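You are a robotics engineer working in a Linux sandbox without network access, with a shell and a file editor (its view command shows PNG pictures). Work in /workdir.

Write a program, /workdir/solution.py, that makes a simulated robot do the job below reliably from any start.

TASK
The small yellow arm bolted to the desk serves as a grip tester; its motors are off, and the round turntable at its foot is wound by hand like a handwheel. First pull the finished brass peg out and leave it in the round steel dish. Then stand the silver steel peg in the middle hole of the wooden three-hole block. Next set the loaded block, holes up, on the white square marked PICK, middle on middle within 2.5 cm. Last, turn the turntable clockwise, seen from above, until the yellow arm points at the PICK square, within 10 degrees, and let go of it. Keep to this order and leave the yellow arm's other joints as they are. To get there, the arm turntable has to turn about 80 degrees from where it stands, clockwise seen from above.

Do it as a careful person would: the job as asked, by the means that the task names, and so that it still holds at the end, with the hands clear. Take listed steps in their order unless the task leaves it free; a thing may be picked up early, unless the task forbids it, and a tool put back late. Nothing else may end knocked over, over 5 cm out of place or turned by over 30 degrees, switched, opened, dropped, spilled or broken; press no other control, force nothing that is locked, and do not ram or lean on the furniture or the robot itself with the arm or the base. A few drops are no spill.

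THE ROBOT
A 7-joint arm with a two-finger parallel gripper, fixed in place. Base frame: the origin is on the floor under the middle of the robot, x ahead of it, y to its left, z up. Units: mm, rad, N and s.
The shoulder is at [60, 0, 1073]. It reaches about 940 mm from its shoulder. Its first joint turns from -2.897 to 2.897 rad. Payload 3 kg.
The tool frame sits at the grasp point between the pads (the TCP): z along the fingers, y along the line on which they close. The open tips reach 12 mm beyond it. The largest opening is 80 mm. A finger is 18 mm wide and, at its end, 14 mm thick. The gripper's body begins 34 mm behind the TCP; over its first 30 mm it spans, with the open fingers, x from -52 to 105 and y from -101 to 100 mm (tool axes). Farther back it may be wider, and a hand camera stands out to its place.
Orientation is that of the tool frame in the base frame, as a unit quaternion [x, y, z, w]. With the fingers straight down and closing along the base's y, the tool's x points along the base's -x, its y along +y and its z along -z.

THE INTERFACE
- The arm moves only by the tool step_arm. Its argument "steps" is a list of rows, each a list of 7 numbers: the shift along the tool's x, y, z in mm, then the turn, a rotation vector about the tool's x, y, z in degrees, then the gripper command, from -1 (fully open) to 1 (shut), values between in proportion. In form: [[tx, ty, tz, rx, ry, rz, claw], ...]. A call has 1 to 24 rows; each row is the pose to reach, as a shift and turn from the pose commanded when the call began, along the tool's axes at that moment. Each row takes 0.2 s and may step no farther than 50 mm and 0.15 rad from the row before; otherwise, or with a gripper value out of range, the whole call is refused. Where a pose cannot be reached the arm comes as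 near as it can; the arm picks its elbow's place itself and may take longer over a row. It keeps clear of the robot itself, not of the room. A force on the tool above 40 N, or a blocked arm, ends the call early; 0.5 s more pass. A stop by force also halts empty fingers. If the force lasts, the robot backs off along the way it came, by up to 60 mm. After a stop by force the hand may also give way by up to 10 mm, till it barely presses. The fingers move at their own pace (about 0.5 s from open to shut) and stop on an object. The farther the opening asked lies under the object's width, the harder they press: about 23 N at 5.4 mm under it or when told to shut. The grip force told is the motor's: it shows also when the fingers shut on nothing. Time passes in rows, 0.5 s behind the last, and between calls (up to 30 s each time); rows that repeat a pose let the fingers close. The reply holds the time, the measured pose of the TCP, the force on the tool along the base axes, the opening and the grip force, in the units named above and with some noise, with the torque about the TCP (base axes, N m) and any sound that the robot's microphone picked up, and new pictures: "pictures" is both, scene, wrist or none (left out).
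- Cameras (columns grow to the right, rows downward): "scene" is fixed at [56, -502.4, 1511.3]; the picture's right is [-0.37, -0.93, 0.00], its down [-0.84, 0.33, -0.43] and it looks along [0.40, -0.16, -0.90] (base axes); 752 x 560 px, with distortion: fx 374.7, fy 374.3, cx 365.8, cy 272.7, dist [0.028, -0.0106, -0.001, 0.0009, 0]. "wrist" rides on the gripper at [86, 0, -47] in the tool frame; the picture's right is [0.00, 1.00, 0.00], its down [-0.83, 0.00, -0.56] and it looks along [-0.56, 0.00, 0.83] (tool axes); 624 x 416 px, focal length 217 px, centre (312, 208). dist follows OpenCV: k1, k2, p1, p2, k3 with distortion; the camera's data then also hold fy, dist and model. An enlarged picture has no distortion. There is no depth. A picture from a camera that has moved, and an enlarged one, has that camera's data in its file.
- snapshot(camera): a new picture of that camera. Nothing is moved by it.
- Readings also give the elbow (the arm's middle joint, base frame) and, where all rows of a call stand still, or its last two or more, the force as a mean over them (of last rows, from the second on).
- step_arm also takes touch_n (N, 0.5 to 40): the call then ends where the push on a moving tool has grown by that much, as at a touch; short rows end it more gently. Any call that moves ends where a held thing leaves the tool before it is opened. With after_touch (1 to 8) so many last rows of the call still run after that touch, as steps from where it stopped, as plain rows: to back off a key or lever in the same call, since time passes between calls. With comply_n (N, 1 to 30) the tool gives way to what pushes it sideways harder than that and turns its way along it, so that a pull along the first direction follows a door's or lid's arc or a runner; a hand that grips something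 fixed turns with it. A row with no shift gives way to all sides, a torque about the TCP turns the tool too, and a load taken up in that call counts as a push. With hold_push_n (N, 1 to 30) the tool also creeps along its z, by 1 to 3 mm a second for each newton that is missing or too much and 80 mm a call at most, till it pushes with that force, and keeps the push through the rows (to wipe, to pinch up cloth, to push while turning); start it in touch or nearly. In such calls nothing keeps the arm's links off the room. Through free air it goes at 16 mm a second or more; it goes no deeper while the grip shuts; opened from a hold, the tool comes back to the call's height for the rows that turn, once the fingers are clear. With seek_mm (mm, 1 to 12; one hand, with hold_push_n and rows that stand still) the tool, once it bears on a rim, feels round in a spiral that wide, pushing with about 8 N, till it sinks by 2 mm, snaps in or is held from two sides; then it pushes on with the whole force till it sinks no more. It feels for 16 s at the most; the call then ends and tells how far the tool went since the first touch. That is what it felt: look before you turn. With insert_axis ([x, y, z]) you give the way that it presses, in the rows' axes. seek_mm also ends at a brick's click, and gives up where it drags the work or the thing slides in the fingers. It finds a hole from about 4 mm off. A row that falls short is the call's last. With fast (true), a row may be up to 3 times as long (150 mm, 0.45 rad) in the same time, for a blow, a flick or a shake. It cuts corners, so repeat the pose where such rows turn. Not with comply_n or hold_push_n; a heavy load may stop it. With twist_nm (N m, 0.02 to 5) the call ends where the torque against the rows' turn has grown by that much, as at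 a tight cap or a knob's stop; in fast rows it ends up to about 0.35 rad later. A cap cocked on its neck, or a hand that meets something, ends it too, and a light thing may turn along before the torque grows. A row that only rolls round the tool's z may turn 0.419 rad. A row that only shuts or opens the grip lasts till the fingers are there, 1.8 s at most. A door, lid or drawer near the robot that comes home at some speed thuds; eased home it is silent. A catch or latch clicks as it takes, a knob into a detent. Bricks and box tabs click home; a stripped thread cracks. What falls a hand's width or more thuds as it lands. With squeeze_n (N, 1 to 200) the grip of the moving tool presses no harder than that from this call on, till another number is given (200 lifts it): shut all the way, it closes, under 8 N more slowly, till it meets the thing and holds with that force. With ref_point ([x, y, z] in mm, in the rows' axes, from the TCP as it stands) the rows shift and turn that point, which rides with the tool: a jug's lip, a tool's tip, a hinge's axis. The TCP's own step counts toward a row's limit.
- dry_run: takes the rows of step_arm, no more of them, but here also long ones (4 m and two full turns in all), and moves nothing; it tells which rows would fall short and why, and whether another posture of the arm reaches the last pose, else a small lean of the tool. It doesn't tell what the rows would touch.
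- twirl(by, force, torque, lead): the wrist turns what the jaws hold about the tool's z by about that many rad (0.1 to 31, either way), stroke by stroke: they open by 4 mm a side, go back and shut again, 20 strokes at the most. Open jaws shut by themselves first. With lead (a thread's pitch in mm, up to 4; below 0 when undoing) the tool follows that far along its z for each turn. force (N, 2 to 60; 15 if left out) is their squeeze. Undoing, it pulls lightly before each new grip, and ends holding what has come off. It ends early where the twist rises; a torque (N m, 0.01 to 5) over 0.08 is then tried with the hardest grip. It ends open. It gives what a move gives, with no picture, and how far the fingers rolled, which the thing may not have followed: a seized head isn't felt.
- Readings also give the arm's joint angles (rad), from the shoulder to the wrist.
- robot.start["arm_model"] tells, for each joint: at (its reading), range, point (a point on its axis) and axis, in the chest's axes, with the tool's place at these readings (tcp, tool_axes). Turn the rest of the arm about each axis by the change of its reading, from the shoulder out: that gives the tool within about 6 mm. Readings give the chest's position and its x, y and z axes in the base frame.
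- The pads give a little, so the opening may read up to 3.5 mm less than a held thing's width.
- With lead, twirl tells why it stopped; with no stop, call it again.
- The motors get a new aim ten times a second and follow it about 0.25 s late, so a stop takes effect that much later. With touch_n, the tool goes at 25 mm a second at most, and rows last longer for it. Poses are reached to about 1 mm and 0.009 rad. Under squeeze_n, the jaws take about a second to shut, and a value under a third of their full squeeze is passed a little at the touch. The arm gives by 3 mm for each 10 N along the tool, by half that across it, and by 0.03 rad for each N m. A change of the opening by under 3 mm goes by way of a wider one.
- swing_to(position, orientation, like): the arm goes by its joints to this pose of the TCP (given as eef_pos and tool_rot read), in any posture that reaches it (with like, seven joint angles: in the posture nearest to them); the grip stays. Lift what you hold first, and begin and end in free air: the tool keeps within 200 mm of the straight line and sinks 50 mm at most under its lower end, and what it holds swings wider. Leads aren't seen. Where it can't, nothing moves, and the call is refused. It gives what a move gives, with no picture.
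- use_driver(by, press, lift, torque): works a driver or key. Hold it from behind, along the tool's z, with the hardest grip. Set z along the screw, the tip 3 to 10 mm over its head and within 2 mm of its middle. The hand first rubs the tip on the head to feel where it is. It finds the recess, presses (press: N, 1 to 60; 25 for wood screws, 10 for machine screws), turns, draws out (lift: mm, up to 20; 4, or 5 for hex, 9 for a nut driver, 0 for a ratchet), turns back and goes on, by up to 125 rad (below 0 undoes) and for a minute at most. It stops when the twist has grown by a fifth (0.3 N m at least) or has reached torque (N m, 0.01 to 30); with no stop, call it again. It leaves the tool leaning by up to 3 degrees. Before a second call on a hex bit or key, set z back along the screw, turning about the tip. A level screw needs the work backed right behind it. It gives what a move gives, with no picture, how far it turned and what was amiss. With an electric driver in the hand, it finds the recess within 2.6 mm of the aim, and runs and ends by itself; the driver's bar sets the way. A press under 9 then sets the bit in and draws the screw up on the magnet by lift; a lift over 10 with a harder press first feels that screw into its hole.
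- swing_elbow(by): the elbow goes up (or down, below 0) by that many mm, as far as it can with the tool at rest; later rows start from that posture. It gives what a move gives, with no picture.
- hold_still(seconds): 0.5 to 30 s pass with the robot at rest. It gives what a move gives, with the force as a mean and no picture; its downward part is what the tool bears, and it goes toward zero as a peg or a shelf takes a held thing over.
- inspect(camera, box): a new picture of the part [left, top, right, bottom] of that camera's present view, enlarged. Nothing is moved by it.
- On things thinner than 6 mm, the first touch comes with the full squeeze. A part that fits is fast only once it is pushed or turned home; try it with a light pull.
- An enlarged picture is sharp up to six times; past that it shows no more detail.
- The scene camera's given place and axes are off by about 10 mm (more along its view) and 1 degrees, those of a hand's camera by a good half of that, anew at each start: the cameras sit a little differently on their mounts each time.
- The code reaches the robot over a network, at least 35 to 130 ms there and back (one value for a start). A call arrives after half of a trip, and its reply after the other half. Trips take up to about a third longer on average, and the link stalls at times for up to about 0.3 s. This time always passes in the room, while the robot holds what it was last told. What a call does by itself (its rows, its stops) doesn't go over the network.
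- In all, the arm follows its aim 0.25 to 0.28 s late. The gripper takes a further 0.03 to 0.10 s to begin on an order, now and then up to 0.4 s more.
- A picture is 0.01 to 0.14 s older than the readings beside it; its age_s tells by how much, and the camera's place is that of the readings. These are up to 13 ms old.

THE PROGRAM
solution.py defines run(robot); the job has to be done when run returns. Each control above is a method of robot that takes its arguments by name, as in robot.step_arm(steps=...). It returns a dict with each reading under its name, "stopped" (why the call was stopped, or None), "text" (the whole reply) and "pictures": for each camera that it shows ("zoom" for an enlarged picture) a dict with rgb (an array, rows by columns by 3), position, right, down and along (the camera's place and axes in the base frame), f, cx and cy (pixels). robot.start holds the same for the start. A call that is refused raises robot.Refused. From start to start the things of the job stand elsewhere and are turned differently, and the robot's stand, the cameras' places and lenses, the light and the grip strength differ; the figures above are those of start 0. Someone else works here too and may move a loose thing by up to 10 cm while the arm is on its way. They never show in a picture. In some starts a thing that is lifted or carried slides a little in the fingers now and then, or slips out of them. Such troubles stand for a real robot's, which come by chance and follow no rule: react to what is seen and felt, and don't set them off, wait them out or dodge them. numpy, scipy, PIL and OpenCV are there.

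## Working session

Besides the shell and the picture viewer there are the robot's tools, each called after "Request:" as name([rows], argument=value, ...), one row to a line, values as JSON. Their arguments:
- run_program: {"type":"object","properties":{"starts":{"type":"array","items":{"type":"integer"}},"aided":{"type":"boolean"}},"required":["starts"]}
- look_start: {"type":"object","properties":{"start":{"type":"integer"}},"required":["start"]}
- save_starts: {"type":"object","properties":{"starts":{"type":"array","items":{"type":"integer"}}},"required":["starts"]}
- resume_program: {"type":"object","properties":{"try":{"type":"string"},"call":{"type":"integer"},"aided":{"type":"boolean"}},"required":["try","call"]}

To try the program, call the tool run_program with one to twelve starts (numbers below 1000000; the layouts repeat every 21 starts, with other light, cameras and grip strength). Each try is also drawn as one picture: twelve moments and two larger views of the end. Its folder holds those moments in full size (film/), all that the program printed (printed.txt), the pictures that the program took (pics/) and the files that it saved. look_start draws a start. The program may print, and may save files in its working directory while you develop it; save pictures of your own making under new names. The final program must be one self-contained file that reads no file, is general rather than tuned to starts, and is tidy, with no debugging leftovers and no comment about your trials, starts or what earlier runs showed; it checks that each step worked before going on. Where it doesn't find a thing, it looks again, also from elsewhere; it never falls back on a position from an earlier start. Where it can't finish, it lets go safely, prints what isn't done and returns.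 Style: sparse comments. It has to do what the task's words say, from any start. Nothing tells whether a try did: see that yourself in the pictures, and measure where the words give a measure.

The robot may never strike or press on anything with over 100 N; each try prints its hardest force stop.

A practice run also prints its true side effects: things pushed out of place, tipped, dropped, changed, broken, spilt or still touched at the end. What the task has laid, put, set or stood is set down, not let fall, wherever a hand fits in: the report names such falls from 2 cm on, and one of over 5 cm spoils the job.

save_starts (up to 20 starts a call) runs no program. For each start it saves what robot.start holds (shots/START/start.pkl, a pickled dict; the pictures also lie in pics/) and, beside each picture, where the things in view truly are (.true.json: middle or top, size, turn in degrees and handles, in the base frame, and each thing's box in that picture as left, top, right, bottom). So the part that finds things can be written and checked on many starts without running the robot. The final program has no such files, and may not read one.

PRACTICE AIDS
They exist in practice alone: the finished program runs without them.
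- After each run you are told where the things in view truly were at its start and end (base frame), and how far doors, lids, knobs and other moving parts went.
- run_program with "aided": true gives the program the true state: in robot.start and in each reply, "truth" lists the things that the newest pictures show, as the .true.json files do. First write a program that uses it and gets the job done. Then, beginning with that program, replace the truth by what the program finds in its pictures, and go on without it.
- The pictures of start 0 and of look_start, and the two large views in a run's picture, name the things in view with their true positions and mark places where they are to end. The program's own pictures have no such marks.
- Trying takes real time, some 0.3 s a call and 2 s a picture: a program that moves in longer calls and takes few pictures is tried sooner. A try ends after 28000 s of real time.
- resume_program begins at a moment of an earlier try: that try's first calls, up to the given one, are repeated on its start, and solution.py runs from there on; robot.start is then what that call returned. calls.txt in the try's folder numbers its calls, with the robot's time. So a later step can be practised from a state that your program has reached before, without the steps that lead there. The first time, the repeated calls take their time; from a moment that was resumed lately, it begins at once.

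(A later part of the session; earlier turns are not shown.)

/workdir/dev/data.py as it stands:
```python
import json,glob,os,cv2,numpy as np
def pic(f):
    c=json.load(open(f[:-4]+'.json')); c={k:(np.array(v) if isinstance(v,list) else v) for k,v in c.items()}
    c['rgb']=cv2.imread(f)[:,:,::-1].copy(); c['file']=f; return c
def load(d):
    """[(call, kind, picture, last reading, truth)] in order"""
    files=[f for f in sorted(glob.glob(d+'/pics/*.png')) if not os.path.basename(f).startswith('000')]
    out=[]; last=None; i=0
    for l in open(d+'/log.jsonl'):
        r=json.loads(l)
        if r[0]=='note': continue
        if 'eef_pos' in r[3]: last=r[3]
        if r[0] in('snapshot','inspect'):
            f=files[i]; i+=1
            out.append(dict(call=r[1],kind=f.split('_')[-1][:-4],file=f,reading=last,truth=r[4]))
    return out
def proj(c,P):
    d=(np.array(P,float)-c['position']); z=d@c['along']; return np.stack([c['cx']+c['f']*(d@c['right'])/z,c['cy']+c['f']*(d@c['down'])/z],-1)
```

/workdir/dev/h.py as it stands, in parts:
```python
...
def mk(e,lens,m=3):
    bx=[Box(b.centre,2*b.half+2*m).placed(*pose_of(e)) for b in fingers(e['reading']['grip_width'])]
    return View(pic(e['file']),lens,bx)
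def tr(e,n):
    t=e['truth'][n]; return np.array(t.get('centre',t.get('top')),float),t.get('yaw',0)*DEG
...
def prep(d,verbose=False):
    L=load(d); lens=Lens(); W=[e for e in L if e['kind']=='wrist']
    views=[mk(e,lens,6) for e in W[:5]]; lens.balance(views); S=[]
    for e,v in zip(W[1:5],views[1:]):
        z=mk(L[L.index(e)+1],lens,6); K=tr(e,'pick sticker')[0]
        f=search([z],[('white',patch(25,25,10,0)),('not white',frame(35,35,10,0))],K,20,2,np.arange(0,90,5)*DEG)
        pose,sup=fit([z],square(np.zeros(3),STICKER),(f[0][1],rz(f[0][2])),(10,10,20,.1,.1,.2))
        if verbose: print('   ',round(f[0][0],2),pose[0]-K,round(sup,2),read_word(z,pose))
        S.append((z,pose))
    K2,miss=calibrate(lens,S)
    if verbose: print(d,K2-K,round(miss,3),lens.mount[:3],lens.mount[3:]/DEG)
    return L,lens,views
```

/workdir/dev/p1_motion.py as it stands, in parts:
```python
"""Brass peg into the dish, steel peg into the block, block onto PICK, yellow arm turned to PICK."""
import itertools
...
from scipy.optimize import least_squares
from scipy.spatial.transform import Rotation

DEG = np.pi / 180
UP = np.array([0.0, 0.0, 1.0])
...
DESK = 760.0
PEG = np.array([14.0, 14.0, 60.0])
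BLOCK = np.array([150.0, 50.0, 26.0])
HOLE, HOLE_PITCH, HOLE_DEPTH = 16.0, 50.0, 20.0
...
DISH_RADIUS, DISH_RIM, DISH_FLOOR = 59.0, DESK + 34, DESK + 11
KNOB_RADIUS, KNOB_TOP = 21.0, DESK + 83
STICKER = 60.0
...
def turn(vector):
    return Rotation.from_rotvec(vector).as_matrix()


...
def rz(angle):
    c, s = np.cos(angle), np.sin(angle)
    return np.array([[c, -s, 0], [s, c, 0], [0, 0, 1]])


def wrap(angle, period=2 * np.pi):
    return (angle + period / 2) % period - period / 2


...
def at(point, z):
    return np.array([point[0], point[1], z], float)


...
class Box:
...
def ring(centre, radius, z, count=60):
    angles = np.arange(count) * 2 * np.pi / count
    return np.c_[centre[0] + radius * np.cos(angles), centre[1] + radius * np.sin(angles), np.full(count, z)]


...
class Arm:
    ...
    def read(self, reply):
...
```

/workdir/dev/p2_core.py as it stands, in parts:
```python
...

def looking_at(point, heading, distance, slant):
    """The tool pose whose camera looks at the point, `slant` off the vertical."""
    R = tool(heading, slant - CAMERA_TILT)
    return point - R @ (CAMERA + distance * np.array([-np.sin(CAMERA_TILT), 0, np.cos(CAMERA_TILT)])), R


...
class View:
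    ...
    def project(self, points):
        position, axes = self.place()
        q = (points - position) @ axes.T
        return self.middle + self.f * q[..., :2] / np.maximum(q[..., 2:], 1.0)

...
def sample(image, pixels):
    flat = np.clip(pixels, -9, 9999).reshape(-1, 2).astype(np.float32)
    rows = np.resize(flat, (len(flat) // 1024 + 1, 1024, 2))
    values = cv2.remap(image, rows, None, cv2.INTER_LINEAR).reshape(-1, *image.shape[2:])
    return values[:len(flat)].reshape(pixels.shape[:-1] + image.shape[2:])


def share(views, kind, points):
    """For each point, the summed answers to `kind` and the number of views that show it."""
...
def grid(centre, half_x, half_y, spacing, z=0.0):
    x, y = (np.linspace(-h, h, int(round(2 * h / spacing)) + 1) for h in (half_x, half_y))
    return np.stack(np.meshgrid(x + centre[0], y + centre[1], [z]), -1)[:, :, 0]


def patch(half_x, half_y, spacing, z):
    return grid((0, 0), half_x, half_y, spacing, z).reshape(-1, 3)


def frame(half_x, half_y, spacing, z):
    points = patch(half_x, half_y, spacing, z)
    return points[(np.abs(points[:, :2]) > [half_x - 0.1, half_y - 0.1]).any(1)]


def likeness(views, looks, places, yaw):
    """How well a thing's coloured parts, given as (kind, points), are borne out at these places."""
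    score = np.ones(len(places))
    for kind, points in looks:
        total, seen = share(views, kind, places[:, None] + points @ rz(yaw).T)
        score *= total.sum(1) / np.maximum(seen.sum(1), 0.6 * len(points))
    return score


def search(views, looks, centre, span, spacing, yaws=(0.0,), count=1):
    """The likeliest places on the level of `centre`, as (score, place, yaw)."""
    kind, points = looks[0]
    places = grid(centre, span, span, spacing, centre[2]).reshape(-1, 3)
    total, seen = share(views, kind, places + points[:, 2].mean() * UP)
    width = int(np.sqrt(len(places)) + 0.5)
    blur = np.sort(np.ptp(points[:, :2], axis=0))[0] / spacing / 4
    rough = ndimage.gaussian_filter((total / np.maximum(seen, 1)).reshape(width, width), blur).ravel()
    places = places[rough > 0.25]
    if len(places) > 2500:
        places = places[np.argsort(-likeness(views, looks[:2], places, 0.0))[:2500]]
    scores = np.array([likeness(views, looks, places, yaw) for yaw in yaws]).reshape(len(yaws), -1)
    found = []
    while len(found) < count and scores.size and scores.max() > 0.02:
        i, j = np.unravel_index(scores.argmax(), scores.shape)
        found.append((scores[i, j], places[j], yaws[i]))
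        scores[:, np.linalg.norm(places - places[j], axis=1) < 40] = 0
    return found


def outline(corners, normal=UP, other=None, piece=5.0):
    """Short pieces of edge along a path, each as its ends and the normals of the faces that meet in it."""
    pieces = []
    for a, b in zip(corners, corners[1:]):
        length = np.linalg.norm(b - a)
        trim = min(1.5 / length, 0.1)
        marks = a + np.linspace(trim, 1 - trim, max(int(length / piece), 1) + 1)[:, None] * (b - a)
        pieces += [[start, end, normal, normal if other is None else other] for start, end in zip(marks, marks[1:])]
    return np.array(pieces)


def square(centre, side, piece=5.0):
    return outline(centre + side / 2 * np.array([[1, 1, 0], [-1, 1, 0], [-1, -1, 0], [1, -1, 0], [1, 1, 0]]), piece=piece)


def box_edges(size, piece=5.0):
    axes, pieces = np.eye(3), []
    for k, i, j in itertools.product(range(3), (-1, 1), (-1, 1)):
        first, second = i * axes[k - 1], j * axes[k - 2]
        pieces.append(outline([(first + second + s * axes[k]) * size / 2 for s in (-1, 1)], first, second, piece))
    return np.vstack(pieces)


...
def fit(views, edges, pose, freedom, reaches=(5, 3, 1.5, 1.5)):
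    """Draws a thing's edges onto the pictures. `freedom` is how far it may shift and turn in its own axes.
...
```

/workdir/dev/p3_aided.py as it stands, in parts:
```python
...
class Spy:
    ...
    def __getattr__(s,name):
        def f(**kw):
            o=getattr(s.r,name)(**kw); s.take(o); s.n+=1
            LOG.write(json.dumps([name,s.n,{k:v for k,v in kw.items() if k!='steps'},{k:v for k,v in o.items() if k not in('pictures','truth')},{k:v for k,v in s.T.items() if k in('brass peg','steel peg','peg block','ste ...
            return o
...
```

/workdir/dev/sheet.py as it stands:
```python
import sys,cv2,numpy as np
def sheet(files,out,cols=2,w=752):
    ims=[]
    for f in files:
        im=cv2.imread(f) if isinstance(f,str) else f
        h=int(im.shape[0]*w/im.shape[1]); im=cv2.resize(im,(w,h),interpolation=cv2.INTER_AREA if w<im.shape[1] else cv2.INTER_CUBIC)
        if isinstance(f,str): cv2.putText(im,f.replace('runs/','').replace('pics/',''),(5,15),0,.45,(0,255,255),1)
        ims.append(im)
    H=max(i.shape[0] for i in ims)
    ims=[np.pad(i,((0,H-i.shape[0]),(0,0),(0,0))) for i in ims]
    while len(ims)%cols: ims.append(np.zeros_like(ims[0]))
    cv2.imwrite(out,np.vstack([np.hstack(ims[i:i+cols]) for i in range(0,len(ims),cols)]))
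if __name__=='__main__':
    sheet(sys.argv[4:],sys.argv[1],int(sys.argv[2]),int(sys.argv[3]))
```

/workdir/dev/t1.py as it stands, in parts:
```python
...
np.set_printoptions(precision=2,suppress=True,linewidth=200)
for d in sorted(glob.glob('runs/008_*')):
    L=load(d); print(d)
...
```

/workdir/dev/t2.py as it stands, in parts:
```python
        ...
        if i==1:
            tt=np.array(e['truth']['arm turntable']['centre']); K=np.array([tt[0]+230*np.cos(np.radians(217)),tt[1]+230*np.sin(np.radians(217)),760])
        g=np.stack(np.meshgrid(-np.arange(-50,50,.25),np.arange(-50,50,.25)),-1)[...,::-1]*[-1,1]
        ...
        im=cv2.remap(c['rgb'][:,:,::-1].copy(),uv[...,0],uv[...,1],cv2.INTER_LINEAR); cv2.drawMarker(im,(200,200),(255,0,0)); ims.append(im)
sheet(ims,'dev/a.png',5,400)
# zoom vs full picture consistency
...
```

```bash
cd /workdir && python3 - <<'E'
s=open('dev/h.py').read()
s=s.replace("[('white',patch(25,25,10,0)),('not white',frame(35,35,10,0))],K,20,2,np.arange(0,90,5)*DEG)","[('white',frame(28.5,28.5,8,0)),('not white',frame(31.5,31.5,8,0))],K,20,1,np.arange(0,90,3)*DEG)").replace("(10,10,20,.1,.1,.2))","(10,10,20,.1,.1,.2),(2.5,1.5,1))")
open('dev/h.py','w').write(s)
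E
cat > dev/t3.py <<'E'
exec(open('dev/h.py').read())
import matplotlib; matplotlib.use('Agg'); import matplotlib.pyplot as plt
fig,ax=plt.subplots(2,4,figsize=(20,10)); ax=ax.ravel(); D={}
for d in sorted(glob.glob('runs/008_*')):
    L,lens,views=prep(d,True); W=[e for e in L if e['kind']=='wrist']
    for e in W[1:6]:
        v=mk(e,lens); B,y=tr(e,'peg block'); S,_=tr(e,'steel peg'); Br,_=tr(e,'brass peg'); Di,_=tr(e,'steel parts dish'); K,_=tr(e,'emergency stop knob'); tt,_=tr(e,'arm turntable')
        for n,P in dict(wood=np.vstack([patch(70,3,5,0)+[0,18,0],patch(70,3,5,0)+[0,-18,0]])@rz(y).T+at(B,786),hole=patch(5,5,2,0)+at(B,786),steel=patch(4,4,2,0)+at(S,820),brass=patch(4,4,2,0)+at(Br,826),dish=patch(35,35,6,0)+at(Di,794),knob=patch(10,10,4,0)+at(K,843),
             cheek=patch(10,10,4,0)+at(tt,850),desk=patch(100,60,15,0)+at(tt,760)+[-480,-250,0]).items():
            px=v.project(P); ok=sample(v.open,px)>.99; l=sample(v.logs,px)[ok]-lens.desk
            D.setdefault(n,[]).append(np.c_[l[:,0]-l[:,1]+.43,l[:,1]-l[:,2]+.35,l[:,1]])
for a,(n,x) in zip(ax,D.items()):
    x=np.vstack(x); a.scatter(x[:,0],x[:,1],c=x[:,2],s=4,vmin=-1.5,vmax=.7,cmap='jet'); a.set_title(n); a.set_xlim(-.3,1.6); a.set_ylim(-.4,2.4); a.grid(); print(n,np.percentile(x,[5,50,95],axis=0).T.ravel())
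plt.tight_layout(); plt.savefig('dev/a.png',dpi=70)
E
python3 dev/t3.py 2>&1 | tail -50
```

```text
Traceback (most recent call last):
  File "/workdir/dev/t3.py", line 2, in <module>
    import matplotlib; matplotlib.use('Agg'); import matplotlib.pyplot as plt
    ^^^^^^^^^^^^^^^^^
ModuleNotFoundError: No module named 'matplotlib'
```

```bash
cd /workdir && sed -i '/matplotlib/d; s/^fig,ax=.*/D={}/; /^for a,(n,x)/,$d' dev/t3.py && cat >> dev/t3.py <<'E'
for n,x in D.items():
    x=np.vstack(x); q=np.percentile(x,[3,15,50,85,97],axis=0).T; print('%6s'%n,'a',q[0],'b',q[1],'L',q[2])
E
python3 dev/t3.py 2>&1 | tail -50
```

```text
    1.0 [3.83 6.31 0.32] 1.0 PICK
    1.0 [ 6.08 -1.55 -0.34] 1.0 PICK
    1.0 [-5.15  5.06 -0.01] 1.0 PICK
    1.0 [-4.26 -3.93 -1.98] 1.0 PICK
runs/008_start1 [0.21 1.23 0.  ] 0.114 [-4.43 -4.41 -4.86] [0.09 0.05 0.15]
    1.0 [-0.49 -1.74 -0.79] 1.0 PICK
    1.0 [-1.7  -1.02 -0.93] 1.0 PICK
    1.0 [ 0.64 -0.99 -1.86] 1.0 PICK
    1.0 [-0.23  2.43 -2.08] 1.0 PICK
runs/008_start2 [-0.64 -1.19  0.  ] 0.141 [ 6.76  2.73 -2.11] [-0.24  0.76 -0.61]
    1.0 [-1.76 -4.49  0.11] 1.0 PICK
    1.0 [-6.58 -1.62 -0.05] 1.0 PICK
    1.0 [ 3.08  1.14 -0.11] 1.0 PICK
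    1.0 [-4.02  5.85 -0.85] 1.0 PICK
runs/008_start4 [-1.99  0.08  0.  ] 0.097 [ 7.66 -1.44 -1.95] [ 0.25  0.37 -0.19]
    0.99 [ 2.41 -0.56 -2.25] 1.0 PICK
    0.98 [-0.55 -3.62 -2.89] 1.0 PICK
    0.98 [-0.63  3.81 -3.16] 1.0 PICK
    0.98 [-3.44 -1.62 -5.36] 1.0 PICK
runs/008_start5 [-0.76  0.07  0.  ] 0.103 [-3.88 -0.11 -8.07] [-0.18 -0.65 -0.1 ]
    1.0 [-0.1  -2.37 -4.26] 1.0 PICK
    1.0 [-0.65 -1.6  -4.38] 1.0 PICK
    1.0 [ 1.01 -1.05 -4.77] 1.0 PICK
    1.0 [-0.07  0.12 -5.13] 1.0 PICK
runs/008_start7 [ 0.2  -1.55  0.  ] 0.067 [ 2.76  1.13 -5.62] [ 0.17  0.25 -0.01]
    1.0 [-9.62 -1.61  0.56] 1.0 PICK
    1.0 [-5.29  9.61  0.36] 1.0 PICK
    1.0 [ 2.75 -6.96  0.44] 1.0 PICK
    1.0 [5.63 4.46 2.09] 1.0 PICK
runs/008_start8 [-0.51  1.61  0.  ] 0.062 [1.92 2.61 3.41] [ 0.69 -0.03  0.19]
  wood a [0.13 0.16 0.19 0.22 0.3 ] b [0.17 0.23 0.3  0.35 0.66] L [-0.25  0.06  0.25  0.35  0.43]
  hole a [0.24 0.29 0.37 0.51 0.72] b [0.36 0.46 0.64 0.94 1.29] L [-2.28 -1.67 -1.12 -0.58 -0.26]
 steel a [-0.04 -0.02  0.04  0.11  0.17] b [-0.06 -0.05 -0.04 -0.01  0.04] L [-0.2  -0.15 -0.08  0.31  0.45]
 brass a [0.11 0.13 0.23 0.28 0.35] b [0.01 0.53 0.62 0.69 0.74] L [-0.32 -0.25 -0.03  0.55  0.62]
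  dish a [-0.01  0.02  0.05  0.07  0.11] b [-0.04 -0.03 -0.02  0.    0.05] L [-0.88 -0.5  -0.21  0.06  0.22]
  knob a [0.98 1.29 1.41 1.5  1.55] b [-0.12 -0.1  -0.08 -0.06 -0.05] L [-1.31 -1.25 -1.18 -0.93 -0.54]
 cheek a [0.09 0.12 0.34 0.4  0.44] b [-0.04  0.02  0.57  1.21  1.33] L [-1.45 -1.15 -0.46 -0.27 -0.07]
  desk a [0.35 0.38 0.4  0.44 0.47] b [0.24 0.27 0.3  0.35 0.37] L [-0.03  0.05  0.12  0.18  0.26]
```

```bash
cd /workdir && python3 - <<'E'
s=open('dev/p2_core.py').read()
a=s.index('HUES = '); b=s.index('def looking_at')
s=s[:a]+'''HUES = {"desk": (0.43, 0.35, 0.11, 0.15), "grey": (0.04, 0.0, 0.12, 0.11), "wood": (0.2, 0.33, 0.075, 0.12),
        "brass": (0.27, 0.78, 0.16, 0.2), "yellow": (0.3, 1.45, 0.2, 0.45), "red": (1.35, -0.05, 0.35, 0.25)}


'''+s[b:]
open('dev/p2_core.py','w').write(s)
E
cat > dev/p2_things.py <<'E'


# ---------------------------------------------------------------- things

class Model:
    """What a thing looks like. `looks` is given about its middle with z up; `attitude` lays the thing that way."""

    def __init__(self, size, looks, edges, period, attitude=np.eye(3)):
        self.size, self.looks, self.edges, self.attitude = np.array(size, float), looks, edges, attitude
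        reach = np.linalg.norm(looks[0][1][:, :2], axis=1).max()
        self.yaws = np.arange(0, period, min(4.0 / reach, 15 * DEG)) if period else np.zeros(1)

    def box(self, place, yaw):
        return Box(place, self.size, rz(yaw) @ self.attitude)


def disc(radius, z):
    return np.vstack([ring((0, 0), radius * k / 3, z, 6 * k) for k in (1, 2, 3)])


def circle(radius, z):
    points = ring((0, 0), radius, z, 48)
    return outline(np.vstack([points, points[:1]]), piece=20)


def peg_model(colour, lying):
    half, top = (PEG[2] / 2, PEG[0] / 2) if lying else (PEG[0] / 2, PEG[2] / 2)
    face = patch(half - 2, PEG[0] / 2 - 2, 5, top)
    around = frame(half + 4, PEG[0] / 2 + 4, 6, top)
    return Model(PEG, [(colour, face), ("not " + colour, around)], box_edges(PEG, 4), np.pi if lying else np.pi / 2,
                 turn([0, np.pi / 2, 0]) if lying else np.eye(3))


HOLES = np.array([[k * HOLE_PITCH, 0, BLOCK[2] / 2] for k in (0, -1, 1)])
WOOD = np.vstack([frame(72, 22, 12, 13), patch(25, 10, 50, 13)])
STICKERS = Model([STICKER, STICKER, 0], [("white", np.vstack([frame(27.5, 27.5, 9, 0), patch(5, 5, 10, 0)])),
                                         ("not white", frame(32.5, 32.5, 9, 0))], square(np.zeros(3), STICKER), np.pi / 2)
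BLOCKS = Model(BLOCK, [("wood", WOOD), ("not wood", frame(80, 30, 12, 13)),
                       ("not wood", np.vstack([hole + patch(3, 3, 6, 0) for hole in HOLES]))],
               np.vstack([box_edges(BLOCK, 10)] + [square(hole, HOLE, 4) for hole in HOLES]), np.pi)
DISHES = Model([2 * DISH_RADIUS, 2 * DISH_RADIUS, DISH_RIM - DESK],
               [("steel", disc(54, 17)), ("not steel", ring((0, 0), 64, 17, 30))], circle(DISH_RADIUS, 17), 0)
KNOBS = Model([2 * KNOB_RADIUS, 2 * KNOB_RADIUS, 0],
              [("red", disc(16, 0)), ("not red", ring((0, 0), 27, 0, 12)), ("not desk", ring((0, 0), 28, -28, 12))], None, 0)
PLATE = np.array([150.0, 150.0, 8.0])
PLATES = Model(PLATE, [("not desk", np.vstack([frame(70, 70, 14, 4), disc(45, 4)])), ("desk", frame(82, 82, 16, 4)),
                       ("steel", frame(68, 68, 17, 4)), ("yellow", patch(15, 15, 15, 90))], box_edges(PLATE, 10), np.pi / 2)
PEGS = {(metal, lying): peg_model(metal, lying) for metal in ("brass", "steel") for lying in (False, True)}


def refine(view, model, place, yaw, freedom=(8, 8, 0, 0, 0, 0.2)):
    """From a rough place to an exact one in a close picture. Returns the box and how well its edges are borne out."""
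    yaws = yaw + np.arange(-3, 4) * model.yaws[1] / 2 if len(model.yaws) > 6 else model.yaws
    for _, place, yaw in search([view], model.looks, place, 8, 1, yaws):
        box = model.box(place, yaw)
        pose, support = fit([view], model.edges, (box.centre, box.R), np.abs(model.attitude.T @ np.reshape(freedom, (2, 3)).T).T.ravel(),
                            (2.5, 2, 1.2))
        return Box(pose[0], model.size, pose[1]), support
    return model.box(place, yaw), 0.0
E
cat > dev/t4.py <<'E'
import os; os.environ['PARTS']='p1_motion p2_core p2_things'
exec(open('dev/h.py').read())
for d in sorted(glob.glob('runs/008_*')):
    L,lens,views=prep(d); W=[e for e in L if e['kind']=='wrist']; e=W[4]; K=tr(e,'pick sticker')[0]; V=views[1:]; print(d)
    for n,m,z in (('peg block',BLOCKS,773),('steel parts dish',DISHES,777),('emergency stop knob',KNOBS,841),('arm turntable',PLATES,764),('steel peg',PEGS['steel',False],790),('brass peg',PEGS['brass',False],796),('pick sticker',STICKERS,760)):
        t=time.time(); f=search(V,m.looks,at(K,z),480,3,m.yaws,3); P,y=tr(e,n)
        print('  %-20s %.1fs'%(n,time.time()-t),' | '.join('%.2f %s %.0f'%(s,np.round((p-P)[:2]),wrap(a-y,np.pi/2)/DEG) for s,p,a in f))
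E
python3 dev/t4.py
```

```text
runs/008_start1
  peg block            2.9s 0.80 [0. 0.] 1 | 0.58 [-3. 48.] 1 | 0.53 [  0. -51.] 1
  steel parts dish     2.0s 0.89 [-1.  1.] 0 | 0.50 [ -70. -665.] 0 | 0.47 [  98. -248.] 0
  emergency stop knob  0.3s 0.90 [0. 2.] 0 | 0.61 [-444.  -16.] 0 | 0.49 [-384.   11.] 0
  arm turntable        11.8s 0.22 [-5.  0.] 0 | 0.09 [-5. 42.] 0 | 0.08 [-41.  18.] -30
  steel peg            1.1s 0.90 [-2. -2.] 0 | 0.70 [-305.  -80.] -15 | 0.69 [  25. -617.] 15
  brass peg            0.4s 0.65 [ 0. -2.] -15 | 0.60 [ 552. -470.] 30 | 0.56 [651.   4.] -30
  pick sticker         1.6s 0.93 [  69. -162.] -43 | 0.91 [0. 0.] 0 | 0.50 [ 162. -339.] -2
runs/008_start2
  peg block            5.9s 0.67 [-1. -3.] -2 | 0.46 [-1. 48.] 1 | 0.42 [ -1. -48.] -2
  steel parts dish     1.9s 0.88 [-1. -2.] 19 | 0.48 [ -46. -596.] 19 | 0.44 [  95. -491.] 19
  emergency stop knob  0.3s 0.91 [ 0. -1.] 0 | 0.60 [-447.   -4.] 0 | 0.47 [-384.   26.] 0
  arm turntable        12.2s 0.21 [-5.  0.] 0 | 0.07 [-5. 42.] 2 | 0.07 [ -2. -42.] 0
  steel peg            0.9s 0.83 [ 1. -2.] 0 | 0.69 [  19. -617.] 0 | 0.66 [-299.  -68.] 0
  brass peg            0.3s 0.58 [ 566. -287.] -45 | 0.57 [ 2. -2.] -30 | 0.54 [ 623. -347.] -45
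  pick sticker         1.4s 0.95 [  66. -165.] -43 | 0.91 [0. 0.] 0 | 0.50 [ 159. -345.] -2
runs/008_start4
  peg block            3.4s 0.78 [-3. -1.] 1 | 0.48 [ -3. -49.] 1 | 0.47 [-3. 47.] 1
  steel parts dish     2.0s 0.91 [-2.  0.] 1 | 0.51 [ -74. -627.] 1 | 0.48 [ 100. -219.] 1
  emergency stop knob  0.2s 0.94 [0. 2.] 0 | 0.61 [-441.   -7.] 0 | 0.42 [-390.   26.] 0
  arm turntable        10.9s 0.22 [-8. -3.] -2 | 0.08 [ 1. 39.] -2 | 0.07 [ -2. -45.] 2
  steel peg            1.0s 0.83 [ 1. -2.] 0 | 0.62 [-275.  -71.] -15 | 0.60 [ 484. -353.] 0
  brass peg            0.4s 0.64 [-3.  0.] -15 | 0.57 [ 300. -228.] 30 | 0.55 [ 351. -303.] -15
  pick sticker         1.6s 0.92 [-3.  0.] 0 | 0.86 [  63. -162.] -43 | 0.50 [ 153. -339.] -2
runs/008_start5
  peg block            3.6s 0.68 [-2. -1.] 1 | 0.45 [-2. 50.] -2 | 0.43 [ -2. -49.] 1
  steel parts dish     1.6s 0.88 [0. 1.] 1 | 0.55 [ -57. -569.] 1 | 0.48 [ 117. -158.] 1
  emergency stop knob  0.2s 0.89 [0. 2.] 0 | 0.62 [-444.   -4.] 0 | 0.45 [-384.   35.] 0
  arm turntable        12.3s 0.26 [-5.  0.] -2 | 0.09 [ 4. 39.] -7 | 0.07 [-50.   0.] 7
  steel peg            0.9s 0.79 [ 1. -2.] 0 | 0.62 [-311.  -65.] -15 | 0.61 [ 214. -509.] -15
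  brass peg            0.4s 0.57 [ 520. -141.] -45 | 0.52 [433. -90.] 0 | 0.51 [331.  75.] -45
  pick sticker         1.5s 0.90 [0. 0.] 0 | 0.86 [  66. -162.] -43 | 0.53 [ 156. -339.] -2
runs/008_start7
  peg block            2.9s 0.76 [ 1. -2.] -2 | 0.54 [ 1. 46.] 1 | 0.50 [  1. -50.] -2
  steel parts dish     1.7s 0.90 [ 0. -1.] -3 | 0.50 [ -78. -604.] -3 | 0.47 [  96. -187.] -3
  emergency stop knob  0.2s 0.92 [3. 2.] 0 | 0.60 [-441.   -7.] 0 | 0.49 [-402.  -85.] 0
  arm turntable        9.9s 0.23 [4. 0.] 0 | 0.11 [-38.  -3.] 0 | 0.07 [-5. 39.] 0
  steel peg            0.8s 0.86 [ 1. -2.] 0 | 0.63 [-302.  -68.] -15 | 0.56 [ 217. -512.] 0
  brass peg            0.3s 0.57 [ 703. -442.] 0 | 0.54 [ 703. -394.] 30 | 0.52 [ 493. -211.] 0
  pick sticker         1.4s 0.93 [  66. -165.] -43 | 0.92 [ 0. -3.] 0 | 0.51 [ 159. -345.] -2
runs/008_start8
  peg block            2.9s 0.80 [-2.  0.] 1 | 0.51 [-2. 48.] -2 | 0.50 [ -2. -48.] 1
  steel parts dish     1.5s 0.72 [0. 0.] 1 | 0.49 [ -63. -711.] 1 | 0.48 [ 108. -297.] 1
  emergency stop knob  0.2s 0.92 [0. 2.] 0 | 0.62 [-447.   -7.] 0 | 0.46 [-387.   17.] 0
  arm turntable        9.7s 0.24 [1. 6.] 2 | 0.10 [-41.   0.] 0 | 0.08 [  1. -36.] -2
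  steel peg            0.7s 0.79 [-2.  1.] 0 | 0.73 [  22. -614.] 0 | 0.70 [-287.  -71.] 0
  brass peg            0.3s 0.76 [-2.  1.] 0 | 0.62 [397.   4.] -45 | 0.55 [ 193. -380.] 15
  pick sticker         1.3s 0.92 [0. 3.] 0 | 0.87 [  66. -162.] -43 | 0.49 [ 159. -339.] 0
```

```bash
cd /workdir && python3 - <<'E'
s=open('dev/p2_core.py').read()
a=s.index('def likeness'); b=s.index('def outline')
s=s[:a]+'''def likeness(views, looks, places, yaw):
    """How well a thing's coloured parts, given as (kind, points), are borne out at these places."""
    total = weight = np.zeros(len(places))
    for view in views:
        score, shown = np.ones(len(places)), np.ones(len(places))
        for kind, points in looks:
            answers, seen = (part.mean(1) for part in share([view], kind, places[:, None] + points @ rz(yaw).T))
            score, shown = score * answers / np.maximum(seen, 1e-6), np.minimum(shown, seen)
        total, weight = total + score * shown ** 2, weight + shown ** 2
    return total / np.maximum(weight, 0.6 * min(len(views), 2))


def search(views, looks, centre, span, spacing, yaws=(0.0,), count=1, allowed=None):
    """The likeliest places on the level of `centre`, as (score, place, yaw)."""
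    kind, points = looks[0]
    places = grid(centre, span, span, spacing, centre[2])
    total, seen = share(views, kind, places + points[:, 2].mean() * UP)
    rough = ndimage.gaussian_filter(total / np.maximum(seen, 1), np.ptp(points[:, :2], axis=0).min() / spacing / 3)
    keep = rough > max(0.25, 0.6 * rough.max())
    places = places[keep & allowed(places) if allowed else keep]
    if len(places) > 1500:
        trial = np.max([likeness(views, looks, places, yaw) for yaw in yaws[::len(yaws) // 4 + 1]], axis=0)
        places = places[np.argsort(-trial)[:1500]]
    scores = np.array([likeness(views, looks, places, yaw) for yaw in yaws]).reshape(len(yaws), -1)
    found = []
    while len(found) < count and scores.size and scores.max() > 0.03:
        i, j = np.unravel_index(scores.argmax(), scores.shape)
        found.append((scores[i, j], places[j], yaws[i]))
        scores[:, np.linalg.norm(places - places[j], axis=1) < max(np.ptp(points[:, :2], axis=0).max() / 2, 25)] = 0
    return found


def desk_outline(views, centre):
    """A function that tells how far inside the desk's edge points lie."""
    cells = grid(centre, 700, 700, 5, DESK)
    total, seen = share(views, "desk", cells)
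    bare = ndimage.binary_opening((total > 0.75 * seen) & (seen >= 1), iterations=4)
    labels, count = ndimage.label(bare)
    if not count:
        return lambda points: np.full(points.shape[:-1], -1.0)
    sides = ConvexHull(cells[labels == np.argmax(np.bincount(labels[bare]))][:, :2]).equations
    return lambda points: -(points[..., :2] @ sides[:, :2].T + sides[:, 2]).max(-1)


'''+s[b:]
open('dev/p2_core.py','w').write(s)
m=open('dev/p1_motion.py').read().replace("from scipy.spatial.transform","from scipy.spatial import ConvexHull, cKDTree\nfrom scipy.spatial.transform")
open('dev/p1_motion.py','w').write(m)
s=open('dev/p2_things.py').read()
s=s.replace('''[("not desk", np.vstack([frame(70, 70, 14, 4), disc(45, 4)])), ("desk", frame(82, 82, 16, 4)),
                       ("steel", frame(68, 68, 17, 4)), ("yellow", patch(15, 15, 15, 90))]''','''[("steel", frame(70, 70, 14, 4)), ("desk", frame(81, 81, 16, 4)), ("not desk", disc(45, 4)),
                       ("yellow", patch(20, 20, 20, 90))]''')
open('dev/p2_things.py','w').write(s)
E
cat > dev/t4.py <<'E'
import os; os.environ['PARTS']='p1_motion p2_core p2_things'
exec(open('dev/h.py').read())
for d in sorted(glob.glob('runs/008_*')):
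    L,lens,views=prep(d); W=[e for e in L if e['kind']=='wrist']; e=W[4]; K=tr(e,'pick sticker')[0]; V=views[1:]; print(d); ins=desk_outline(V,K)
    for n,m,z,sp in (('peg block',BLOCKS,773,4),('steel parts dish',DISHES,777,5),('emergency stop knob',KNOBS,841,4),('arm turntable',PLATES,764,5),('steel peg',PEGS['steel',False],790,2.5),('steel peg',PEGS['steel',True],767,2.5),('brass peg',PEGS['brass',True],767,2.5)):
        t=time.time(); f=search(V,m.looks,at(K,z),480,sp,m.yaws,3,lambda p:ins(p)>5); P,y=tr(e,n)
        print('  %-20s %.1fs'%(n,time.time()-t),' | '.join('%.2f %s %.0f'%(s,np.round((p-P)[:2]),wrap(a-y,np.pi/2)/DEG) for s,p,a in f))
E
python3 dev/t4.py
```

```text
runs/008_start1
  peg block            1.0s 0.78 [-1.  0.] 1 | 0.15 [ -1. -72.] 1
  steel parts dish     0.2s 0.47 [-13. -15.] 0 | 0.45 [  97. -250.] 0 | 0.41 [ -73. -665.] 0
  emergency stop knob  0.1s 0.93 [-2.  2.] 0 | 0.39 [-382.   14.] 0 | 0.37 [-398. -102.] 0
  arm turntable        1.4s 
  steel peg            0.6s 0.86 [-2.  0.] 0 | 0.59 [  22. -618.] 0 | 0.58 [-305.  -80.] -15
  steel peg            1.9s 0.56 [  35. -648.] 15 | 0.50 [ 210. -375.] -43 | 0.50 [ 468. -450.] -11
  brass peg            0.3s 0.45 [ 483. -436.] 7 | 0.35 [  76. -546.] 31 | 0.27 [ 483. -406.] -9
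runs/008_start2
  peg block            1.1s 0.66 [-2. -3.] -2
  steel parts dish     0.2s 0.88 [-3. -1.] 19 | 0.40 [ -48. -596.] 19 | 0.36 [  97. -506.] 19
  emergency stop knob  0.1s 0.90 [-2. -2.] 0 | 0.36 [-390.  -94.] 0 | 0.31 [-414.  -82.] 0
  arm turntable        0.9s 
  steel peg            0.6s 0.83 [0. 0.] 0 | 0.58 [-285.  -70.] 0 | 0.55 [-310.  -70.] 15
  steel peg            1.9s 0.59 [  30. -650.] 15 | 0.50 [ 202. -375.] -43 | 0.49 [ 288. -280.] -1
  brass peg            0.3s 0.41 [ 448. -353.] 39 | 0.34 [ 466. -298.] 8 | 0.30 [ 444. -318.] -17
runs/008_start4
  peg block            1.1s 0.78 [-3.  0.] 1 | 0.14 [ -3. -72.] -2
  steel parts dish     0.2s 0.45 [ 102. -220.] 1 | 0.41 [ -73. -630.] 1 | 0.35 [  57. -535.] 1
  emergency stop knob  0.2s 0.37 [-394.  -94.] 0 | 0.33 [-370.   14.] 0 | 0.30 [-398.  -46.] 0
  arm turntable        1.6s 
  steel peg            0.8s 0.84 [0. 0.] 0 | 0.57 [-280.  -70.] -15 | 0.54 [-305.  -70.] -15
  steel peg            2.0s 0.50 [ 200. -372.] -43 | 0.48 [ 202. -402.] 40 | 0.47 [  22. -652.] -1
  brass peg            0.4s 0.36 [ 179. -315.] 15 | 0.35 [-224. -418.] 31 | 0.29 [-146.  108.] -11
runs/008_start5
  peg block            1.3s 0.65 [-1.  1.] 1 | 0.15 [ -5. -71.] -2
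  steel parts dish     0.1s 0.86 [-1.  1.] 1 | 0.42 [ -56. -569.] 1 | 0.34 [  84. -474.] 1
  emergency stop knob  0.1s 0.90 [2. 2.] 0 | 0.40 [-382.   30.] 0 | 0.34 [-402.  -86.] 0
  arm turntable        1.3s 
  steel peg            0.8s 0.84 [0. 0.] 0 | 0.57 [-280.  -68.] -15 | 0.52 [-312.  -65.] -15
  steel peg            2.5s 0.50 [ 202. -372.] -43 | 0.48 [  25. -652.] -1 | 0.48 [ 202. -405.] 40
  brass peg            0.4s 0.36 [-22. 342.] -1 | 0.35 [ -64. -258.] 39 | 0.33 [ 340. -160.] 39
runs/008_start7
  peg block            1.1s 0.73 [2. 0.] 1 | 0.15 [  2. -72.] -35
  steel parts dish     0.1s 0.29 [-530. -398.] -3 | 0.25 [-535. -628.] -3 | 0.24 [-535. -543.] -3
  emergency stop knob  0.1s 0.43 [-402.  -86.] 0 | 0.27 [-390.  -54.] 0 | 0.27 [-358.   -2.] 0
  arm turntable        0.3s 
  steel peg            0.4s 0.60 [-280.  -70.] -15 | 0.53 [-305.  -70.] 0 | 0.38 [-205.   62.] -15
  steel peg            0.2s 0.38 [  20. -655.] -17 | 0.38 [-318. -160.] 7 | 0.34 [-318. -128.] -9
  brass peg            0.2s 0.33 [ 168. -570.] 16
runs/008_start8
  peg block            1.3s 0.75 [-2.  3.] 1 | 0.15 [ -2. -69.] 1
  steel parts dish     0.2s 0.57 [ 2. -9.] 1 | 0.41 [ -63. -714.] 1 | 0.35 [  77. -619.] 1
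  emergency stop knob  0.1s 0.89 [-2.  2.] 0 | 0.37 [-402.  -94.] 0 | 0.31 [-402.  -46.] 0
  arm turntable        1.5s 
  steel peg            0.7s 0.90 [0. 0.] 0 | 0.58 [  22. -615.] 0 | 0.57 [-285.  -72.] -15
  steel peg            1.9s 0.55 [  32. -650.] 15 | 0.54 [ 288. -182.] -1 | 0.50 [ 202. -370.] -43
  brass peg            0.4s 0.38 [ 228. -426.] -43 | 0.36 [ 228. -396.] -9 | 0.35 [-142.   82.] -1
```

```bash
cd /workdir && python3 - <<'E'
s=open('dev/p2_core.py').read()
s=s.replace("keep = rough > max(0.25, 0.6 * rough.max())","keep = rough > 0.25")
s=s.replace("bare = ndimage.binary_opening((total > 0.75 * seen) & (seen >= 1), iterations=4)","bare = ndimage.binary_opening(ndimage.binary_closing(total > 0.45 * seen, iterations=2), iterations=3)")
open('dev/p2_core.py','w').write(s)
s=open('dev/p2_things.py').read()
s=s.replace('''[("steel", frame(70, 70, 14, 4)), ("desk", frame(81, 81, 16, 4)), ("not desk", disc(45, 4)),
                       ("yellow", patch(20, 20, 20, 90))]''','''[("yellow", patch(20, 20, 10, 90)), ("steel", frame(70, 70, 14, 4)), ("desk", frame(81, 81, 16, 4)),
                       ("not desk", disc(45, 4))]''')
open('dev/p2_things.py','w').write(s)
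E
sed -i 's/ins(p)>5/ins(p)>-10/' dev/t4.py
cat >> dev/t4.py <<'E'
    g=grid(K,700,700,2,760)[::-1]; im=np.zeros(g.shape,np.float32); n=np.zeros(g.shape[:2])
    for v in V: px=v.project(g); o=sample(v.open,px)>.99; im+=o[...,None]*np.exp(sample(v.logs,px)); n+=o
    im=(im/np.maximum(n,1)[...,None])[...,::-1].clip(0,255).astype(np.uint8); im[np.abs(ins(g))<2]=(0,255,0); globals().setdefault('IM',[]).append(im)
sheet(IM,'dev/a.png',3,560)
E
python3 dev/t4.py | grep -v "brass"
```

```text
runs/008_start1
  peg block            2.0s 0.78 [-1.  0.] 1 | 0.26 [ -1. -84.] 1 | 0.23 [-1. 72.] -2
  steel parts dish     0.5s 0.89 [-3.  0.] 0 | 0.45 [  97. -250.] 0 | 0.41 [ -73. -665.] 0
  emergency stop knob  0.1s 0.93 [-2.  2.] 0 | 0.50 [-442.  -18.] 0 | 0.40 [-390.   14.] 0
  arm turntable        1.6s 0.17 [-5.  5.] 0 | 0.15 [-30.   5.] 0 | 0.10 [ 0. 30.] 0
  steel peg            1.7s 0.86 [-2.  0.] 0 | 0.59 [  22. -618.] 0 | 0.58 [-305.  -80.] -15
  steel peg            4.2s 0.56 [  35. -648.] 15 | 0.55 [ 552. -400.] 39 | 0.54 [318.  10.] -1
runs/008_start2
  peg block            3.4s 0.66 [-2. -3.] -2 | 0.23 [  2. -83.] 1 | 0.22 [ 2. 73.] -2
  steel parts dish     0.5s 0.88 [-3. -1.] 19 | 0.42 [ 107. -176.] 19 | 0.40 [ -48. -596.] 19
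  emergency stop knob  0.2s 0.94 [2. 2.] 0 | 0.47 [-438.  -14.] 0 | 0.39 [-390.   22.] 0
  arm turntable        1.3s 0.17 [-5. -5.] -1 | 0.16 [-30.   0.] -1 | 0.09 [-5. 25.] 0
  steel peg            1.8s 0.83 [0. 0.] 0 | 0.58 [-285.  -70.] 0 | 0.55 [-310.  -70.] 15
  steel peg            4.2s 0.59 [  30. -650.] 15 | 0.56 [322.   5.] -1 | 0.50 [ 202. -375.] -43
runs/008_start4
  peg block            2.1s 0.78 [-3.  0.] 1 | 0.25 [ -3. -84.] -2 | 0.22 [-3. 72.] 1
  steel parts dish     0.5s 0.90 [-3.  0.] 1 | 0.45 [ 102. -220.] 1 | 0.41 [ -73. -630.] 1
  emergency stop knob  0.2s 0.90 [2. 2.] 0 | 0.50 [-438.  -10.] 0 | 0.37 [-386.   22.] 0
  arm turntable        1.3s 0.19 [-5.  0.] 0 | 0.13 [-30.   0.] -1 | 0.10 [-5. 30.] -1
  steel peg            1.8s 0.84 [0. 0.] 0 | 0.58 [ 482. -352.] 0 | 0.57 [-280.  -70.] -15
  steel peg            4.8s 0.54 [320.   5.] -1 | 0.50 [ 200. -372.] -43 | 0.48 [-350.  -10.] -3
runs/008_start5
  peg block            2.5s 0.65 [-1.  1.] 1 | 0.26 [-1. 81.] 1 | 0.23 [ -5. -79.] -2
  steel parts dish     0.5s 0.86 [-1.  1.] 1 | 0.45 [ 119. -159.] 1 | 0.42 [ -56. -569.] 1
  emergency stop knob  0.2s 0.90 [2. 2.] 0 | 0.51 [-446.   -2.] 0 | 0.41 [-386.   26.] 0
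  arm turntable        1.7s 0.20 [-5.  0.] 0 | 0.16 [-30.   0.] 0 | 0.10 [ 0. 25.] -1
  steel peg            1.9s 0.84 [0. 0.] 0 | 0.57 [-280.  -68.] -15 | 0.52 [-312.  -65.] -15
  steel peg            4.7s 0.59 [ 538. -202.] -1 | 0.54 [ 535. -232.] -1 | 0.52 [-322. -138.] -1
runs/008_start7
  peg block            2.0s 0.73 [2. 0.] 1 | 0.25 [  2. -84.] 1 | 0.21 [ 2. 72.] -2
  steel parts dish     0.4s 0.89 [ 0. -3.] -3 | 0.45 [  95. -188.] -3 | 0.40 [ -80. -603.] -3
  emergency stop knob  0.1s 0.94 [2. 2.] 0 | 0.50 [-442.   -6.] 0 | 0.43 [-402.  -86.] 0
  arm turntable        1.5s 0.19 [ 0. -5.] -1 | 0.17 [-25.   0.] -1 | 0.11 [ 0. 25.] -1
  steel peg            1.6s 0.86 [ 0. -2.] 0 | 0.60 [-280.  -70.] -15 | 0.53 [-305.  -70.] 0
  steel peg            4.2s 0.55 [335.   5.] -1 | 0.52 [-320. -140.] -1 | 0.51 [ 290. -185.] -1
runs/008_start8
  peg block            2.1s 0.75 [-2.  3.] 1 | 0.26 [ -2. -81.] 1 | 0.19 [-2. 75.] 1
  steel parts dish     0.5s 0.64 [-3.  1.] 1 | 0.46 [ 107. -299.] 1 | 0.41 [ -63. -714.] 1
  emergency stop knob  0.1s 0.89 [-2.  2.] 0 | 0.51 [-446.  -10.] 0 | 0.37 [-402.  -94.] 0
  arm turntable        1.6s 0.20 [-5.  0.] 0 | 0.16 [-30.   5.] -1 | 0.11 [-5. 30.] 0
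  steel peg            1.3s 0.90 [0. 0.] 0 | 0.58 [  22. -615.] 0 | 0.57 [-285.  -72.] -15
  steel peg            3.4s 0.55 [ 545. -402.] 39 | 0.55 [  32. -650.] 15 | 0.54 [ 288. -182.] -1
```

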